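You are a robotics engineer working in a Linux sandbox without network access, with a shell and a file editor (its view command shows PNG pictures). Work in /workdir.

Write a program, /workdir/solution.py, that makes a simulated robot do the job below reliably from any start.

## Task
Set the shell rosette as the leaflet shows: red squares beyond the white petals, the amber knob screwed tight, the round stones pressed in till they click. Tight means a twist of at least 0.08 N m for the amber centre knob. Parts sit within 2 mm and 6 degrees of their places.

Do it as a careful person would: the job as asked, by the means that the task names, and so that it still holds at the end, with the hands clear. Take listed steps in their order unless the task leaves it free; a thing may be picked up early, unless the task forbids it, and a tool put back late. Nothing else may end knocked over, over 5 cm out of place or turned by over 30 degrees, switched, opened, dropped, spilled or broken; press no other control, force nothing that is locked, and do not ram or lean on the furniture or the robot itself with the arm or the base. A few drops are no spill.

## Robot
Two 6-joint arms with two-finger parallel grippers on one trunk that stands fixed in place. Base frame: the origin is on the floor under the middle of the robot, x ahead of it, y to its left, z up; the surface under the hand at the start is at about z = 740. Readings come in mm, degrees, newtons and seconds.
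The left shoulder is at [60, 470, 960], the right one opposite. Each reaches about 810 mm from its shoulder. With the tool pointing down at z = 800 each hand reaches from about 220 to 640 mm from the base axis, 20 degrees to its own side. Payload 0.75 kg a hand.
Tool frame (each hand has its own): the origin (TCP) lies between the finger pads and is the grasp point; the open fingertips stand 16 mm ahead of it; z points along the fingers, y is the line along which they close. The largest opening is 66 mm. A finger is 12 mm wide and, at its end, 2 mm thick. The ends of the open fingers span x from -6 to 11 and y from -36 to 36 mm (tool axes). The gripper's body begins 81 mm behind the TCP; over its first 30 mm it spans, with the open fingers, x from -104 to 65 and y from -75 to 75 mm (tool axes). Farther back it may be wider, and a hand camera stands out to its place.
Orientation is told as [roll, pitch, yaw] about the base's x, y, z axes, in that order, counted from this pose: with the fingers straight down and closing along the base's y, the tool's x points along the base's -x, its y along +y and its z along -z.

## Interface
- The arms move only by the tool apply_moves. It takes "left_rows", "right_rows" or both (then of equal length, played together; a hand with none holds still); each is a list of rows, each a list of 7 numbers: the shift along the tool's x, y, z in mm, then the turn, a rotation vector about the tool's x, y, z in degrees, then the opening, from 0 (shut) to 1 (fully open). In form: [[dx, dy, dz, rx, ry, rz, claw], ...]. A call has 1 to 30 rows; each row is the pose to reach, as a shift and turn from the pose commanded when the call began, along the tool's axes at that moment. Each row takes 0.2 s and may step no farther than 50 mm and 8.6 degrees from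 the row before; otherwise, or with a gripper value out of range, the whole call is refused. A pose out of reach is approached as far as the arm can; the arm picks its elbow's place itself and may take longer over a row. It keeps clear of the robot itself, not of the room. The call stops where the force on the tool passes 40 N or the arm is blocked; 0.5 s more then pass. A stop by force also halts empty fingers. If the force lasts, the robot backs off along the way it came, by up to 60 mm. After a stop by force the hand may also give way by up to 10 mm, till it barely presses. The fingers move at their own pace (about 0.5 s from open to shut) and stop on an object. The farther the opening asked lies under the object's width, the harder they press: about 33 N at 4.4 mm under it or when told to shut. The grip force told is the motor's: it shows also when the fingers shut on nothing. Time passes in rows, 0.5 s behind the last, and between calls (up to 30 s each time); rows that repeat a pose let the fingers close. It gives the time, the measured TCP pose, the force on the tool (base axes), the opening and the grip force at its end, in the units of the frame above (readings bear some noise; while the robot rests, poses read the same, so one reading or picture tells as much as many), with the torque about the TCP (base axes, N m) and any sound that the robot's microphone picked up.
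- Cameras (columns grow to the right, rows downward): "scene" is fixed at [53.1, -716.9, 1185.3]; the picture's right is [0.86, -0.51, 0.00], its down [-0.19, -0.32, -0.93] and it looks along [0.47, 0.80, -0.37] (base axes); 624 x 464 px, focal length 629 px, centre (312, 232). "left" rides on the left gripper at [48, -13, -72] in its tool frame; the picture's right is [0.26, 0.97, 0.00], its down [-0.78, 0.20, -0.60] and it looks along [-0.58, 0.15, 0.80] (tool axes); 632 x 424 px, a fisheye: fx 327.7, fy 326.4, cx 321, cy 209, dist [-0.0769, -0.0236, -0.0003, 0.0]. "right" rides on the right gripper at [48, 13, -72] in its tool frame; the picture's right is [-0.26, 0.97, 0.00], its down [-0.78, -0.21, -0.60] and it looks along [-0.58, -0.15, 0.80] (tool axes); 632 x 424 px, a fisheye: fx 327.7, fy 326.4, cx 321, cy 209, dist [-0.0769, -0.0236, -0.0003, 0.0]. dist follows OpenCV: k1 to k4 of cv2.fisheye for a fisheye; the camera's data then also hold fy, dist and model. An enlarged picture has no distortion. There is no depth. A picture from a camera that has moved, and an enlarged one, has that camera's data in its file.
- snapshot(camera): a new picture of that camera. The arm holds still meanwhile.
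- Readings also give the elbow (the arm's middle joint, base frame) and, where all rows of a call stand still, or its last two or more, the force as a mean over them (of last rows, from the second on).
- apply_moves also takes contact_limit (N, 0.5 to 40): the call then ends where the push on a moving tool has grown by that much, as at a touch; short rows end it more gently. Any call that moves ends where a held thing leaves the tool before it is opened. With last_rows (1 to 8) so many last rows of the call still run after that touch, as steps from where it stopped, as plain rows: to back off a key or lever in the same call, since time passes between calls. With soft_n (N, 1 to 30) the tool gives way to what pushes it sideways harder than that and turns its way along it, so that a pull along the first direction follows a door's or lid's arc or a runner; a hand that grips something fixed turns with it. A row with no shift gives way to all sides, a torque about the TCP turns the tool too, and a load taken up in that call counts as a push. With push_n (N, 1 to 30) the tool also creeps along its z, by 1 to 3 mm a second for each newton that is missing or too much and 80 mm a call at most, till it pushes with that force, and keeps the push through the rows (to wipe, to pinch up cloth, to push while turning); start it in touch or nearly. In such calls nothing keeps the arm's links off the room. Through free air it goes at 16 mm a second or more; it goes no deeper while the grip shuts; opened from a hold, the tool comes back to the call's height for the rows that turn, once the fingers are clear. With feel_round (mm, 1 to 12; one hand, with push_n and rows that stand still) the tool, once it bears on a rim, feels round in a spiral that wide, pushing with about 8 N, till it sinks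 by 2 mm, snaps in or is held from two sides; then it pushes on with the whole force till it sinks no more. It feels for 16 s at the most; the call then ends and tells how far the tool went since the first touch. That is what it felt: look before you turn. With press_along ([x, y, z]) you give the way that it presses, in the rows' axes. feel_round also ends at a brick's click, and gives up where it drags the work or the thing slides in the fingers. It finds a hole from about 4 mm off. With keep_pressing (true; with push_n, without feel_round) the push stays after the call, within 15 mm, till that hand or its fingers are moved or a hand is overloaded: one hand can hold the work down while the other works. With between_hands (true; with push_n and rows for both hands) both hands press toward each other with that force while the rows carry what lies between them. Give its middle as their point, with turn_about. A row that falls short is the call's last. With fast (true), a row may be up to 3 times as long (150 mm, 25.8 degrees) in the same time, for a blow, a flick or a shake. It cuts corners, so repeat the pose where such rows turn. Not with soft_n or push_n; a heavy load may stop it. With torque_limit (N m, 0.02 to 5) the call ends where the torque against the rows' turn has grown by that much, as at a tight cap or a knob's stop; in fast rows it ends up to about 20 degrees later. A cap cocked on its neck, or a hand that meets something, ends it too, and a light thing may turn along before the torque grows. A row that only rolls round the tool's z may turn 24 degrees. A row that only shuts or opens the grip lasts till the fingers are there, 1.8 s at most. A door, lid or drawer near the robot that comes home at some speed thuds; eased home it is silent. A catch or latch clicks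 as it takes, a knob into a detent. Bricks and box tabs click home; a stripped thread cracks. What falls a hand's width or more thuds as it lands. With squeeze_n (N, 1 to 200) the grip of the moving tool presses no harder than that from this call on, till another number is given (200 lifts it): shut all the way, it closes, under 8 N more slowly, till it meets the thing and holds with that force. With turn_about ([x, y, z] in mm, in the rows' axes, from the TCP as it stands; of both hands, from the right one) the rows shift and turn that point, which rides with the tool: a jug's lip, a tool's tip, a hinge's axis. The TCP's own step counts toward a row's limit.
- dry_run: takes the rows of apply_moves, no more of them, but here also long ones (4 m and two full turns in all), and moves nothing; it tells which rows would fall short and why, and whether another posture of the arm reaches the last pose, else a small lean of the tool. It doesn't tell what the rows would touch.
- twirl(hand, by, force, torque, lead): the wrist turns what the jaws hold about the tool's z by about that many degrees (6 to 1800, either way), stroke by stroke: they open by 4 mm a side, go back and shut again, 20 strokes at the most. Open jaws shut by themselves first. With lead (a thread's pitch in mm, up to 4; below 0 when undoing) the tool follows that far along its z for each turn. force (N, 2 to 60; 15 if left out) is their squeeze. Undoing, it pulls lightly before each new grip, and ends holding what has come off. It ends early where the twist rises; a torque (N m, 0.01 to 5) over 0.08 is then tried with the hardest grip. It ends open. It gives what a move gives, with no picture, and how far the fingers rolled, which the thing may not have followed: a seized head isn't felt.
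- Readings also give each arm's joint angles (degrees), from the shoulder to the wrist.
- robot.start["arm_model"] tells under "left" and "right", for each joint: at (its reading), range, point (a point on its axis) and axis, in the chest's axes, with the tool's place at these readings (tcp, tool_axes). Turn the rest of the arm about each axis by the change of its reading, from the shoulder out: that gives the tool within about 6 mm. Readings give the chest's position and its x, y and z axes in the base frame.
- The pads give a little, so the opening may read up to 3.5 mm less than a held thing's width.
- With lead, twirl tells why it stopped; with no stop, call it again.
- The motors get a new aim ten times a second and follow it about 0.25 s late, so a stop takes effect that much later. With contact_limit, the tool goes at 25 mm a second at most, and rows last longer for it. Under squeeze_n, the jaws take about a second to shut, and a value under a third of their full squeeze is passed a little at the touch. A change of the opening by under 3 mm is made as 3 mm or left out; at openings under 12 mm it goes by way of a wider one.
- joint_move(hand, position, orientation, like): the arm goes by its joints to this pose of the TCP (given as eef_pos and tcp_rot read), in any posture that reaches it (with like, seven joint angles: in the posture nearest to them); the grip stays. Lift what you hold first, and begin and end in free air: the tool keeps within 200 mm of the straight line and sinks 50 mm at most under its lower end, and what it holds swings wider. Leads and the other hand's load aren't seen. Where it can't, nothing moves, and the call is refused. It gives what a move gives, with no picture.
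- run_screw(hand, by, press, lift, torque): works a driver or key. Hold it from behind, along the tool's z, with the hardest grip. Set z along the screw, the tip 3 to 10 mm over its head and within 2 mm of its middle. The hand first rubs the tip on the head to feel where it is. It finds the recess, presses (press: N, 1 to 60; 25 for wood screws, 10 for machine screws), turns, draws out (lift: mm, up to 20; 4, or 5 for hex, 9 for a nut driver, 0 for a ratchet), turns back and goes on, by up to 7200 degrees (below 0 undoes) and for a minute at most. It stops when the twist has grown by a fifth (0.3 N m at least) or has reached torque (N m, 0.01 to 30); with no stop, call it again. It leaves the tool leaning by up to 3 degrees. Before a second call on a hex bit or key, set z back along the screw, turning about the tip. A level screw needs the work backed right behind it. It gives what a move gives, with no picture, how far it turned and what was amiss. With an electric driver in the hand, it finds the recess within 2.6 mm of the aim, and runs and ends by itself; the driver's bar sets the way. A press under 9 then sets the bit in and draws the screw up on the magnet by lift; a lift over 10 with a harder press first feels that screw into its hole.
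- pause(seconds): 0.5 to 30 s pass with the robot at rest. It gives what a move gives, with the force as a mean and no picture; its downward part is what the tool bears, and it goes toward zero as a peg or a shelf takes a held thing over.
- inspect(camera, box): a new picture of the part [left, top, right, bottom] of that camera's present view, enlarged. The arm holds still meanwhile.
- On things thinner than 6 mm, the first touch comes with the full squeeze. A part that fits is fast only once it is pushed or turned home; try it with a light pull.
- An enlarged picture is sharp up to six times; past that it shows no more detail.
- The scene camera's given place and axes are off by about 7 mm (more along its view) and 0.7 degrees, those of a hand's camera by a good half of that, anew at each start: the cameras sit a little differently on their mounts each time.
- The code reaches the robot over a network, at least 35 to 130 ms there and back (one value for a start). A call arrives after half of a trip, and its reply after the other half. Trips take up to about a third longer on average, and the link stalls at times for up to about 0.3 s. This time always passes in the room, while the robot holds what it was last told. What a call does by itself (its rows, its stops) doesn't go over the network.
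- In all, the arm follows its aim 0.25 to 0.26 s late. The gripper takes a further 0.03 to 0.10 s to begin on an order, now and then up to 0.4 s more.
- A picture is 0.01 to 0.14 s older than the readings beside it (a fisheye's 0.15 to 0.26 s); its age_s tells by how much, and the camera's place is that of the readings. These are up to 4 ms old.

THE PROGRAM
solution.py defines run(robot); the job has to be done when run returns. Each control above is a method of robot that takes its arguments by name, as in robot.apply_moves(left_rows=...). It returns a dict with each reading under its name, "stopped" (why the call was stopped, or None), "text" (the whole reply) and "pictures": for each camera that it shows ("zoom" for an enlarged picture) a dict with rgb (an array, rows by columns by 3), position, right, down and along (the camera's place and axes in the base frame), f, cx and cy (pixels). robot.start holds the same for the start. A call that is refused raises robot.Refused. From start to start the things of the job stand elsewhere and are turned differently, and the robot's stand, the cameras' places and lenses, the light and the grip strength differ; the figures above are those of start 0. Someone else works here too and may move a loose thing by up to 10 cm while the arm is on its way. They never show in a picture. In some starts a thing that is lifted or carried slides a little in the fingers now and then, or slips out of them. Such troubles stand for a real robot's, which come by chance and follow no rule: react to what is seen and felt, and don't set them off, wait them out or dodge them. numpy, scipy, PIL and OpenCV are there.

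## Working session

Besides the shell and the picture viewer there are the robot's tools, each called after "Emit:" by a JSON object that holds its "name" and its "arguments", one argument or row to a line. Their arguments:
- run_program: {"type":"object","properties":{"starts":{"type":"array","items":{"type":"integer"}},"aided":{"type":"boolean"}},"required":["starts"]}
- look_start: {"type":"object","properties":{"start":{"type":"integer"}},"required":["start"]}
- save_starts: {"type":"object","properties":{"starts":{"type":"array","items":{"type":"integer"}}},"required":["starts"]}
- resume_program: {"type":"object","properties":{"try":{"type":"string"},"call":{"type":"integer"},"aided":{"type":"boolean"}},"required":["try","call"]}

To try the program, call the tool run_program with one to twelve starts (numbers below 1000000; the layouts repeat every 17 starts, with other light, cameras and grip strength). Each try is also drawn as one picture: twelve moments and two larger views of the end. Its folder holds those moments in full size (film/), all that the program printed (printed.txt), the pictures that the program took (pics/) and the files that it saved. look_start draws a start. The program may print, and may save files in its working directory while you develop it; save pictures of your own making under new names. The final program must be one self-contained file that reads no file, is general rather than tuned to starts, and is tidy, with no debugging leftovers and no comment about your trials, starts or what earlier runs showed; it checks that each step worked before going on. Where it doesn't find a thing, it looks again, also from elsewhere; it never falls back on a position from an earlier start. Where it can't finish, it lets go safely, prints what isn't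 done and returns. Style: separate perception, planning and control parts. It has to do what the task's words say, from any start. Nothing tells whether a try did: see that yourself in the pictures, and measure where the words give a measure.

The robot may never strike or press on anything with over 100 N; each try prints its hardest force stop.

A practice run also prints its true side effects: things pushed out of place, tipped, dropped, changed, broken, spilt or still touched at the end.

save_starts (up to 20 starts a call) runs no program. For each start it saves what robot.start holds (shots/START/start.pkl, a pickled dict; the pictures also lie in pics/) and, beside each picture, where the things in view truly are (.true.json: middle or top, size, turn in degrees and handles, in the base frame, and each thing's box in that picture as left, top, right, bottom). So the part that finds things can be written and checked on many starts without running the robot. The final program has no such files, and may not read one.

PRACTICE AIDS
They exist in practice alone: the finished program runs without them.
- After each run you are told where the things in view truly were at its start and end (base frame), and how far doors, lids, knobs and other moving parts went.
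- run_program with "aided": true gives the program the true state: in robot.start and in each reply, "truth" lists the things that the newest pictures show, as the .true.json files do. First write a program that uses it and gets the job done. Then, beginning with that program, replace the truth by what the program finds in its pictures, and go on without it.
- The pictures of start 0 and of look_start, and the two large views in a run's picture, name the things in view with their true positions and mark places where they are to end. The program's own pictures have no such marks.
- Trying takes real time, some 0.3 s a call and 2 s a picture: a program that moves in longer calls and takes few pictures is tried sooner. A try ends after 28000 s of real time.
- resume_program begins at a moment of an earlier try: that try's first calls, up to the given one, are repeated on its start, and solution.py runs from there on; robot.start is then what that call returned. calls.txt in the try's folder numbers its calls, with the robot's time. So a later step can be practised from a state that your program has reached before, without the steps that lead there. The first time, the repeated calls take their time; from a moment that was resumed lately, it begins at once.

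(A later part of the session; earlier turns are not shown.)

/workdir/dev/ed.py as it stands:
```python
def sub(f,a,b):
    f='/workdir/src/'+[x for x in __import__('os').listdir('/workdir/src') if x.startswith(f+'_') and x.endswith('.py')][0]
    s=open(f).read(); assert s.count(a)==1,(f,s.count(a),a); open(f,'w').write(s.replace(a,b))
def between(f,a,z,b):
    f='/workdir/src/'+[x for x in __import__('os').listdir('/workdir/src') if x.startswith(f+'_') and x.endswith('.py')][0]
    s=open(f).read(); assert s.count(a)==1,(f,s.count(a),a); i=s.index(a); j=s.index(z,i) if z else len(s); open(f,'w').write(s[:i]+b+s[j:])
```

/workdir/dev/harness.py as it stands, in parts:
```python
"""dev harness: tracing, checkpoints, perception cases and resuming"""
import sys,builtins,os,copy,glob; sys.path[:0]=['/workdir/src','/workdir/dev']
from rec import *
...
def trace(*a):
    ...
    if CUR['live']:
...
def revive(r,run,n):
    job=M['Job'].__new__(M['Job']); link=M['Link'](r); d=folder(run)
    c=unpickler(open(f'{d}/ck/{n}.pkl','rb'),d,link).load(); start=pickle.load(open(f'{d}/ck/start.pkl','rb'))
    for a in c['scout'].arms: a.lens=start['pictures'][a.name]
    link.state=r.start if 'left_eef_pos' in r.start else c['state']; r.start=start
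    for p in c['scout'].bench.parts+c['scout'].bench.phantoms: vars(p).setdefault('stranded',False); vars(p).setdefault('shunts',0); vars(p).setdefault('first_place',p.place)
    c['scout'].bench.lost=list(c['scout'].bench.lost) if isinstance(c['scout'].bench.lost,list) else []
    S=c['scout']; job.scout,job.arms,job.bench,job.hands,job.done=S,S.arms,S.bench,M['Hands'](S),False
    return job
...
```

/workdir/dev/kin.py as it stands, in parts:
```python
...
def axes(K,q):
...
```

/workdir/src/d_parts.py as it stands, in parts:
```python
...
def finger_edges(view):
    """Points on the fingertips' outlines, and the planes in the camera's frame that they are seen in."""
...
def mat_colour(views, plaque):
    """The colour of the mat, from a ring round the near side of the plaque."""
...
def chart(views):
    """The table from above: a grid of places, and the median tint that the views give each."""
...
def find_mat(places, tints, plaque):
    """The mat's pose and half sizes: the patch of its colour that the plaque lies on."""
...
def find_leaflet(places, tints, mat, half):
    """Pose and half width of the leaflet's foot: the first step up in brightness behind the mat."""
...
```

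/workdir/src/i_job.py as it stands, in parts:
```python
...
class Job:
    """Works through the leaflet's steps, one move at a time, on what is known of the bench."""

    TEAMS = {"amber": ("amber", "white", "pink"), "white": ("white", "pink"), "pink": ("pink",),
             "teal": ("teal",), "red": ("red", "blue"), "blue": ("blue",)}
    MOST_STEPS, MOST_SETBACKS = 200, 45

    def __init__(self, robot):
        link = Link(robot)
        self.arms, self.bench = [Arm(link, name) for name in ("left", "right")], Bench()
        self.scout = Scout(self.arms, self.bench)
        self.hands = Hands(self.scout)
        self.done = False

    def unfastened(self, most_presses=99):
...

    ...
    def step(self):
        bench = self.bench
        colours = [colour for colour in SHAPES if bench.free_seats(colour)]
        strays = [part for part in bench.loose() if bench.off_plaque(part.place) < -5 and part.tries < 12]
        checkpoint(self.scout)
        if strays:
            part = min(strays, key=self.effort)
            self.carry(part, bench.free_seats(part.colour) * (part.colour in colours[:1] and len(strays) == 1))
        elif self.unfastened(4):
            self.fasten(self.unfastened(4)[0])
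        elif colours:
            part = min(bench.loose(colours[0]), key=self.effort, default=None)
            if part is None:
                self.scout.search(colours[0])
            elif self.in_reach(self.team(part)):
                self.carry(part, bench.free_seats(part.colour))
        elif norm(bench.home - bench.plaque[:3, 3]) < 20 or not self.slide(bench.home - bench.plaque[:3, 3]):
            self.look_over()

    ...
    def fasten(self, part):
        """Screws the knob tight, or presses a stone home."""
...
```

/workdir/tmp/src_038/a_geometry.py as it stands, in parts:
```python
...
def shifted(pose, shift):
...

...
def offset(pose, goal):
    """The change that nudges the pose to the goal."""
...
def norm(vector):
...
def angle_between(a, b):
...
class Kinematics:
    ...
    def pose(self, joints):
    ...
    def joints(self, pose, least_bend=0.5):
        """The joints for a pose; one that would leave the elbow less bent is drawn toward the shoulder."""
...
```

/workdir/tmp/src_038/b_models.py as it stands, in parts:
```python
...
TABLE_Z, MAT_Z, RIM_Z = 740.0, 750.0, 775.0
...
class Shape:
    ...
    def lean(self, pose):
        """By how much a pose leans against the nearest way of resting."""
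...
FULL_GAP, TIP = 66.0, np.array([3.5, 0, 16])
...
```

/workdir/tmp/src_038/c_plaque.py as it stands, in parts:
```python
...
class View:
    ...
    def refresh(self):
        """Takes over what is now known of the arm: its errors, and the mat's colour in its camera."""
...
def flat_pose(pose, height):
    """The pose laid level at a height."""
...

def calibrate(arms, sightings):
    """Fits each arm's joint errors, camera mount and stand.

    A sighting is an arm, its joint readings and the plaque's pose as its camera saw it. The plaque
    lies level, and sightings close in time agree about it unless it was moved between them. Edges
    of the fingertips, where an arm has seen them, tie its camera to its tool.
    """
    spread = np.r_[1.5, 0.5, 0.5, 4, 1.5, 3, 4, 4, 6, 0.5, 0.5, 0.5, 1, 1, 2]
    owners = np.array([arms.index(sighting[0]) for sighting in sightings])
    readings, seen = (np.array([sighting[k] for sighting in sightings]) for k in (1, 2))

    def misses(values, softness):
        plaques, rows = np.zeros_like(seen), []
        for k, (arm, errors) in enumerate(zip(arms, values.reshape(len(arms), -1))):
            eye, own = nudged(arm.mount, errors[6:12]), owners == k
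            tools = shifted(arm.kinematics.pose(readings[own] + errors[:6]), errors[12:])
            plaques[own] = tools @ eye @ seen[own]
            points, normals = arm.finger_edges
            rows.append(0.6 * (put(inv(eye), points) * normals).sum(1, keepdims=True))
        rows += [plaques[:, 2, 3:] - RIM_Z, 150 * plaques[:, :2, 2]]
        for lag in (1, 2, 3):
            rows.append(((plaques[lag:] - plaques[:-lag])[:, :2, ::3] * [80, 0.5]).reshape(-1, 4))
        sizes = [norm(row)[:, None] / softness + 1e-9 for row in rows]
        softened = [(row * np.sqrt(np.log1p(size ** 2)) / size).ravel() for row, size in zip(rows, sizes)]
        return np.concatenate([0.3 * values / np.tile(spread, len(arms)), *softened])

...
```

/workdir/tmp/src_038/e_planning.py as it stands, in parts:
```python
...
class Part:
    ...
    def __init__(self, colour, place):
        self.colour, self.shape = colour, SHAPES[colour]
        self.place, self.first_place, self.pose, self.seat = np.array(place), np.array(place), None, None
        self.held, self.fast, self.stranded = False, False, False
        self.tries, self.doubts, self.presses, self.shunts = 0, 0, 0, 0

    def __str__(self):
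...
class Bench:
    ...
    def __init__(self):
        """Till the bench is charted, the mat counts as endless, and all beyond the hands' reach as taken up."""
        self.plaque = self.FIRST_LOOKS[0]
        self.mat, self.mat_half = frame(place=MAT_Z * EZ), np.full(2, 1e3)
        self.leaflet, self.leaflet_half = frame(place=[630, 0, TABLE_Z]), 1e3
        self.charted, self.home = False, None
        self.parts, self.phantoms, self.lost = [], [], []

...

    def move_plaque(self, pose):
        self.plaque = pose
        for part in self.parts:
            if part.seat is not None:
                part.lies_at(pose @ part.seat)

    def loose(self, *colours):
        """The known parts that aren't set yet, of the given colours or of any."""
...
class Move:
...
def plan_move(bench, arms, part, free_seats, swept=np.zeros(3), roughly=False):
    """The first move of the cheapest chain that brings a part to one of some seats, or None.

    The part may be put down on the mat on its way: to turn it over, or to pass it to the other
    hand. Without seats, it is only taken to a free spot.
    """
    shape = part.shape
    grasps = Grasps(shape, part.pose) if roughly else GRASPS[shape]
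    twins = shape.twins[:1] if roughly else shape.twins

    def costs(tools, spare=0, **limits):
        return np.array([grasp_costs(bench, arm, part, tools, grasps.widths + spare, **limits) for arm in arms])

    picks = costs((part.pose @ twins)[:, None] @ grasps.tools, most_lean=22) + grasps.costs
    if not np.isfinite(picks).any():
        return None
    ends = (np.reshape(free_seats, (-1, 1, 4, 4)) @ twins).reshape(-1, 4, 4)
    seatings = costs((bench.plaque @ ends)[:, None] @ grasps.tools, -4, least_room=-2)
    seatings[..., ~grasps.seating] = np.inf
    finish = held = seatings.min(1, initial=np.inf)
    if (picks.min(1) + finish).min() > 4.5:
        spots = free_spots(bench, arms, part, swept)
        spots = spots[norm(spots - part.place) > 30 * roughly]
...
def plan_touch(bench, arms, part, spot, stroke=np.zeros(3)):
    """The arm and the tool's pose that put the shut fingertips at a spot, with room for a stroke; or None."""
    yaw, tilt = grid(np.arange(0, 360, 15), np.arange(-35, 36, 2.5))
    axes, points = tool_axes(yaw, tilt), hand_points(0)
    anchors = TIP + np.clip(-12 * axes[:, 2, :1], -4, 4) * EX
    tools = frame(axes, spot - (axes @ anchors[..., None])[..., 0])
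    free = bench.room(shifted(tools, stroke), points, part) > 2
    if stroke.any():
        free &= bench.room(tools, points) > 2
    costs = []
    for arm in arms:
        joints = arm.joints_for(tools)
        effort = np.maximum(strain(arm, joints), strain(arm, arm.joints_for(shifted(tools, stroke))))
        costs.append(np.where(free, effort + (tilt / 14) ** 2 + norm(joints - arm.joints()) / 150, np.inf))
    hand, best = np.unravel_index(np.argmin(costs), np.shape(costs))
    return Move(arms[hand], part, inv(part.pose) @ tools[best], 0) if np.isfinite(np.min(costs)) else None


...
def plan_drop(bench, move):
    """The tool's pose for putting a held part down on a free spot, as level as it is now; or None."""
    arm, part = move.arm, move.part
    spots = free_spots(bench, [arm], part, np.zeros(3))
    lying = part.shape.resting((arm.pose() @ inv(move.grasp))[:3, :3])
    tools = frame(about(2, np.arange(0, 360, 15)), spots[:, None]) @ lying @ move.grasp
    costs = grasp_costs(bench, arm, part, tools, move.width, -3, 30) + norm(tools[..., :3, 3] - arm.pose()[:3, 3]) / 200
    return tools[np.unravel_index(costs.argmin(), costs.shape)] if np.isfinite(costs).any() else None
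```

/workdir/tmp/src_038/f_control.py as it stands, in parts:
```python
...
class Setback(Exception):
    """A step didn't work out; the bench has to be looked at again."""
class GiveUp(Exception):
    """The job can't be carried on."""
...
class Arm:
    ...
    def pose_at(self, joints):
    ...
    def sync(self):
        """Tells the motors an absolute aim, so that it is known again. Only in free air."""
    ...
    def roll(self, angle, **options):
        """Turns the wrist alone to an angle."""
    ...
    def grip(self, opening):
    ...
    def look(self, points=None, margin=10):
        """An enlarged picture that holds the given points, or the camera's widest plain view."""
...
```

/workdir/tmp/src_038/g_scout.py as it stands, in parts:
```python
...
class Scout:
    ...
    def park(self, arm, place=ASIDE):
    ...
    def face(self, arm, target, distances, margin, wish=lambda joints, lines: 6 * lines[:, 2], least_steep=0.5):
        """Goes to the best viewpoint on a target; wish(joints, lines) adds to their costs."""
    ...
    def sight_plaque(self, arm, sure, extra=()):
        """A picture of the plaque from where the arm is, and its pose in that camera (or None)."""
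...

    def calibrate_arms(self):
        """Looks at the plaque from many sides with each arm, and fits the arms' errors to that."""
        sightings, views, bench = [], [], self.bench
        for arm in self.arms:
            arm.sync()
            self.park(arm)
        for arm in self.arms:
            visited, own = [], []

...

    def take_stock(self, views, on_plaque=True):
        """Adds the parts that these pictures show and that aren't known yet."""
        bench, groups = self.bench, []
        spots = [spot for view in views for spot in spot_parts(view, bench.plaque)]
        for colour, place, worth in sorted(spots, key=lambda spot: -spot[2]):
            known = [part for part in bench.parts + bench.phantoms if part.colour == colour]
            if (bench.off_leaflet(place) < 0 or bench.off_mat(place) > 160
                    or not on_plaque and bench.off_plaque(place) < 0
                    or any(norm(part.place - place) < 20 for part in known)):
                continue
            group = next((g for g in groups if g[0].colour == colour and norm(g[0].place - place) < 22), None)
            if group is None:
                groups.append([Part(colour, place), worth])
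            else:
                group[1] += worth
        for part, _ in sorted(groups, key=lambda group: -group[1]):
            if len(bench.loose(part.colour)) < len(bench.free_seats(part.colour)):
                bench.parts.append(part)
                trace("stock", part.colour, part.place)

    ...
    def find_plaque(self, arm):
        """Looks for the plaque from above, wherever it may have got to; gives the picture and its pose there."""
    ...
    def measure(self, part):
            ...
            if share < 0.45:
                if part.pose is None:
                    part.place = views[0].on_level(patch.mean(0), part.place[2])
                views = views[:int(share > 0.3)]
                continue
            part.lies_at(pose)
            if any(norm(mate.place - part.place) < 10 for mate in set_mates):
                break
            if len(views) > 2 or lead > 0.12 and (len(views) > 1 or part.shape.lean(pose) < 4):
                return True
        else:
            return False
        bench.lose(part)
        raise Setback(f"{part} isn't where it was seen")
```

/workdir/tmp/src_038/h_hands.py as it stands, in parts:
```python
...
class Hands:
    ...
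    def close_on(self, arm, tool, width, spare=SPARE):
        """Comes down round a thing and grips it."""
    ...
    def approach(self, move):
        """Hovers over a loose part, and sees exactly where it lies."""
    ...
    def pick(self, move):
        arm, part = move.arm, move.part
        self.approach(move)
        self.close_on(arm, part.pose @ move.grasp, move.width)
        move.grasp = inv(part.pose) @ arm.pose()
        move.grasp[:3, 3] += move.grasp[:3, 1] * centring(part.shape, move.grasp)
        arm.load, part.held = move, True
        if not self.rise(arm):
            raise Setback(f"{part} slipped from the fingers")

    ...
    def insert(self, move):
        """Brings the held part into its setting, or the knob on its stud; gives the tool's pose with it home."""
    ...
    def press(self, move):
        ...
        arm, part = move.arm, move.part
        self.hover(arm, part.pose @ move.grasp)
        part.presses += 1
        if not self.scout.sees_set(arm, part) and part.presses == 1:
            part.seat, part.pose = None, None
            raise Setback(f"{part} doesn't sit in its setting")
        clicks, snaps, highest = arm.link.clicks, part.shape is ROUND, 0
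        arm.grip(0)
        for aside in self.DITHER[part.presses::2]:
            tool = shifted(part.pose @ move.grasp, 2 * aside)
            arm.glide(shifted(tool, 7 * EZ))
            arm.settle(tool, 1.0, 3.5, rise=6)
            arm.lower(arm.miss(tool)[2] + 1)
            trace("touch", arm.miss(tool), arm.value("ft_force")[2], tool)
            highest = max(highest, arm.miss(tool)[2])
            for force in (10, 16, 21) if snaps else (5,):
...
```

```bash
cd /workdir && cp -r src tmp/src_039 && cat > /tmp/e.py <<'E'
import sys; sys.path.insert(0,'/workdir/dev')
from ed import *
sub('c','''def calibrate(arms, sightings):
    """Fits each arm's joint errors, camera mount and stand.

    A sighting is an arm, its joint readings and the plaque's pose as its camera saw it. The plaque
    lies level, and sightings close in time agree about it unless it was moved between them. Edges
    of the fingertips, where an arm has seen them, tie its camera to its tool.
    """''','''def calibrate(arms, sightings, tied_from=np.inf):
    """Fits each arm's joint errors, camera mount and stand.

    A sighting is an arm, its joint readings and the plaque's pose as its camera saw it. The plaque
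    lies level, and sightings close in time agree about it unless it was moved between them; those
    of different arms are only compared from a given sighting on. Edges of the fingertips, where an
    arm has seen them, tie its camera to its tool.
    """''')
sub('c','''            rows.append(((plaques[lag:] - plaques[:-lag])[:, :2, ::3] * [80, 0.5]).reshape(-1, 4))
''','''            compared = (owners[lag:] == owners[:-lag]) | (np.arange(len(owners) - lag) >= tied_from)
            rows.append(((plaques[lag:] - plaques[:-lag])[compared, :2, ::3] * [80, 0.5]).reshape(-1, 4))
''')
between('g','    def calibrate_arms(self):','    def take_stock(','''    def calibrate_arm(self, arm, sightings):
        """Looks at the plaque from many sides and at the fingers, and fits the arm's errors; gives the pictures."""
        bench, visited, views, edges = self.bench, [], [], []

        def wish(joints, lines):
            novelty = np.min([norm((joints - q) * [3, 2, 2, 1.5, 1.5, 0.6]) for q in visited or [999]], 0)
            return -novelty / 15 if views else 8 * lines[:, 2] - np.minimum(novelty, 80) / 15

        while len(views) < 10 and len(visited) < 20:
            if not sightings:
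                bench.plaque = bench.FIRST_LOOKS[len(visited) % len(bench.FIRST_LOOKS)]
            distances, margin = ([170, 220], 50) if views else ([280], 90)
            self.face(arm, bench.plaque[:3, 3], distances, margin, wish, 0.65)
            visited.append(arm.joints())
            view, local = self.sight_plaque(arm, len(views) >= 2)
            if local is not None:
                views.append(view)
                sightings.append((arm, view.read, local))
                calibrate(self.arms, sightings)
                bench.plaque = flat_pose(view.refresh() @ local, RIM_Z)
        if len(views) < 5:
            raise GiveUp(f"the {arm.name} hand's camera doesn't find the plaque")
        for view in views:
            view.refresh()
        arm.mat = mat_colour(views, bench.plaque)
        self.face(arm, bench.plaque[:3, 3] + [-90, 140 * arm.side, -25], [170], 40, lambda _, lines: lines[:, 2])
        for gap in (12, 40, FULL_GAP):
            arm.grip(gap)
            edges.append(finger_edges(arm.look(put(arm.pose(), [[0, y * (gap / 2 + 8), 5] for y in (-1, 1)]))))
        arm.finger_edges = [np.vstack(values) for values in zip(*edges)]
        calibrate(self.arms, sightings)
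        trace("calibrated", arm.name, len(views), len(visited), arm.errors)
        for x, y in (-170, 50), (-130, 240), (40, 280):
            if self.face(arm, np.r_[bench.plaque[:2, 3] + [x, y * arm.side], MAT_Z], [270], 70):
                views.append(arm.look())
        return views

    def tie_arms(self, sightings):
        """Fits the arms to each other, once one of them has seen that the plaque lay still while the other looked."""
        for arm in 3 * self.arms:
            last = max(k for k, sighting in enumerate(sightings) if sighting[0] is arm)
            _, read, local = sightings[last]
            self.bench.plaque = before = flat_pose(arm.pose_at(read + arm.errors[:6]) @ arm.eye @ local, RIM_Z)
            view, seen = self.find_plaque(arm)
            sightings.append((arm, view.read, inv(view.pose) @ seen))
            trace("tie", arm.name, offset(before, seen))
            if norm(offset(before, self.bench.plaque) * [1, 1, 1, 3, 3, 3]) < 5:
                calibrate(self.arms, sightings, last)
                self.bench.plaque = flat_pose(view.refresh() @ sightings[-1][2], RIM_Z)
                return
        raise Setback("the plaque doesn't lie still")

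    def survey(self):
        """Calibrates the arms, and finds the plaque, the mat, the leaflet and the parts."""
        bench, sightings = self.bench, []
        for arm in self.arms:
            arm.sync()
            self.park(arm)
        views = [view for arm in self.arms for view in self.calibrate_arm(arm, sightings)]
        self.tie_arms(sightings)
        for view in views:
            view.refresh()
        places, tints = chart(views)
        bench.mat, bench.mat_half = find_mat(places, tints, bench.plaque)
        bench.leaflet, bench.leaflet_half = find_leaflet(places, tints, bench.mat, bench.mat_half)
        bench.home, bench.charted = bench.plaque[:3, 3].copy(), True
        self.take_stock([view for view in views if view.focal < 300], False)

''')
sub('e','self.charted, self.home = False, None','self.charted, self.home = False, np.zeros(3)')
sub('e','''        self.tries, self.doubts, self.presses, self.shunts = 0, 0, 0, 0
''','''        self.tries, self.doubts, self.presses, self.shunts, self.fumbles = 0, 0, 0, 0, []
''')
sub('e','''    picks = costs((part.pose @ twins)[:, None] @ grasps.tools, most_lean=22) + grasps.costs
''','''    tools = (part.pose @ twins)[:, None] @ grasps.tools
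    picks = costs(tools, most_lean=22) + grasps.costs
    for arm, tool in part.fumbles:
        picks[arms.index(arm)] += 0.7 + 2 * (angle_between(tools[..., :3, 0], tool[:3, 0]) < 25)
''')
sub('e','''    hand. Without seats, it is only taken to a free spot.
''','''    hand. Without seats, it is only taken to a free spot. Ways of picking that have failed cost more.
''')
sub('e','''    """The arm and the tool's pose that put the shut fingertips at a spot, with room for a stroke; or None."""
''','''    """The arm and the tool's pose that put the shut fingertips at a spot, with room for a stroke; or None.

    A tilted tool touches with its lower corner, so that corner is what goes to the spot.
    """
''')
sub('e','anchors = TIP + np.clip(-12 * axes[:, 2, :1], -4, 4) * EX','anchors = TIP + np.clip(-40 * axes[:, 2, :1], -4.2, 4.2) * EX')
sub('h','''        arm, part = move.arm, move.part
        self.approach(move)
        self.close_on(arm, part.pose @ move.grasp, move.width)
''','''        arm, part = move.arm, move.part
        part.fumbles.append((arm, part.pose @ move.grasp))
        self.approach(move)
        self.close_on(arm, part.pose @ move.grasp, move.width)
''')
sub('h','''        arm.load, part.held = move, True
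''','''        arm.load, part.held, part.fumbles = move, True, []
''')
sub('h','''        for aside in self.DITHER[part.presses::2]:
            tool = shifted(part.pose @ move.grasp, 2 * aside)
''','''        for aside in np.roll(self.DITHER, -part.presses, 0)[::2]:
            tool = shifted(part.pose @ move.grasp, 1.7 * aside)
''')
sub('i','''        elif self.unfastened(4):
            self.fasten(self.unfastened(4)[0])''','''        elif self.unfastened(self.MOST_PRESSES):
            self.fasten(self.unfastened(self.MOST_PRESSES)[0])''')
sub('i','MOST_STEPS, MOST_SETBACKS = 200, 45','MOST_STEPS, MOST_SETBACKS, MOST_PRESSES = 200, 45, 8')
sub('g','''            if len(views) > 2 or lead > 0.12 and (len(views) > 1 or part.shape.lean(pose) < 4):
                return True
''','''            if len(views) > 2 or lead > 0.12 and (len(views) > 1 or part.shape.lean(pose) < 4):
                bench.strike_doubles(part)
                return True
''')
sub('e','''    def move_plaque(self, pose):''','''    def strike_doubles(self, part):
        """Strikes off other entries for the very same loose part."""
        for other in self.loose(part.colour):
            if other is not part and norm(other.place - part.place) < 10:
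                self.parts.remove(other)

    def move_plaque(self, pose):''')
E
python3 /tmp/e.py; sed -i "s/vars(p).setdefault('shunts',0);/vars(p).setdefault('shunts',0); vars(p).setdefault('fumbles',[]);/" dev/harness.py; sed -n 1,62p src/c_plaque.py; grep -n "def flat_pose" -A5 src/*.py; grep -n "def offset" -A5 src/*.py; grep -n "def angle_between" -A5 src/*.py
```

```text
from b_models import *
# ======================================================================================
# Perception: pictures, the plaque, and the calibration of the arms against it
# ======================================================================================


def sample(image, pixels):
    """The image's values at an array of pixel places."""
    places = pixels.reshape(-1, pixels.shape[-2], 2).astype(np.float32)
    values = cv2.remap(image, places, None, cv2.INTER_LINEAR, borderMode=cv2.BORDER_REPLICATE)
    return values.reshape(pixels.shape[:-1] + image.shape[2:])


def tint(rgb, mat):
    """Red and blue against green, and brightness, all as logarithms relative to the mat's colour."""
    level = np.log((rgb + 10) / (mat + 10))
    return level[..., 0] - level[..., 1], level[..., 2] - level[..., 1], level[..., 1]


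def camera_pose(picture):
    """The pose that the robot's readings give a picture's camera."""
    left, _, right = np.linalg.svd(np.array([picture[key] for key in ("right", "down", "along")]).T)
    return frame(left @ right, picture["position"])


class View:
    """An undistorted picture from a hand camera, with the arm's readings at that moment."""

    def __init__(self, picture, arm):
        self.rgb = picture["rgb"].astype(np.float32)
        self.focal, self.centre = picture["f"], np.array([picture["cx"], picture["cy"]])
        self.size = np.array(self.rgb.shape[1::-1])
        self.arm, self.gap, self.read = arm, arm.gap(), arm.read()
        self.refresh()

    def refresh(self):
        """Takes over what is now known of the arm: its errors, and the mat's colour in its camera."""
        arm = self.arm
        self.tool = arm.pose_at(self.read + arm.errors[:6])
        self.pose = self.tool @ arm.eye
        self.fingers = self.mask(put(inv(arm.eye), (piece + EY * self.gap / 2) * [1, side, 1])
                                 for side in (-1, 1) for piece in FINGER_PIECES)
        self.mat = arm.mat
        if self.mat is not None:
            colours = self.rgb[::8, ::8].reshape(-1, 3)
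            red, blue, light = tint(colours, self.mat)
            plain = (np.hypot(red, blue) < 0.06) & (np.abs(light) < 0.5)
            if plain.mean() > 0.1:
                self.mat = np.median(colours[plain], 0)

    def mask(self, bodies):
        """What convex bodies, given by their corners in the camera's frame, cover of the picture."""
        mask = np.zeros(self.rgb.shape[:2], np.uint8)
        for corners in bodies:
            cv2.fillConvexPoly(mask, cv2.convexHull(np.clip(self.pixels(corners), -2e4, 2e4).astype(np.int32)), 255)
        return mask

    def behind_fingers(self, pixels):
        return sample(self.fingers, pixels) > 0

    def pixels(self, local):
        """Pixel places of points given in the camera's frame."""
src/c_plaque.py:169:def flat_pose(pose, height):
src/c_plaque.py-170-    """The pose laid level at a height."""
src/c_plaque.py-171-    return frame(about(2, heading(pose[:3, 0])), np.r_[pose[:2, 3], height])
src/c_plaque.py-172-
src/c_plaque.py-173-
src/c_plaque.py-174-def calibrate(arms, sightings, tied_from=np.inf):
src/a_geometry.py:66:def offset(pose, goal):
src/a_geometry.py-67-    """The change that nudges the pose to the goal."""
src/a_geometry.py-68-    return np.r_[goal[:3, 3] - pose[:3, 3], rotvec(goal[:3, :3] @ pose[:3, :3].T)]
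src/a_geometry.py-69-
src/a_geometry.py-70-
src/a_geometry.py-71-def norm(vector):
src/a_geometry.py:83:def angle_between(a, b):
src/a_geometry.py-84-    return np.degrees(np.arccos(np.clip((unit(a) * unit(b)).sum(-1), -1, 1)))
src/a_geometry.py-85-
src/a_geometry.py-86-
src/a_geometry.py-87-def grid(*axes):
src/a_geometry.py-88-    """All combinations of the given values, one array for each axis."""
```

```bash
cd /workdir && cat > /tmp/e.py <<'E'
import sys; sys.path.insert(0,'/workdir/dev')
from ed import *
sub('g','''                bench.plaque = flat_pose(view.refresh() @ local, RIM_Z)
''','''                view.refresh()
                bench.plaque = flat_pose(view.pose @ local, RIM_Z)
''')
sub('g','''                self.bench.plaque = flat_pose(view.refresh() @ sightings[-1][2], RIM_Z)
''','''                view.refresh()
                self.bench.plaque = flat_pose(view.pose @ sightings[-1][2], RIM_Z)
''')
E
python3 /tmp/e.py; cat dev/full.py; cp dev/full.py solution.py; python3 -c "
import sys; sys.path.insert(0,'dev'); import harness"
```

```text
import sys; sys.path[:0]=['/workdir/src','/workdir/dev']
from harness import *
def run(robot): go(robot,most=14,limit=3000)
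```

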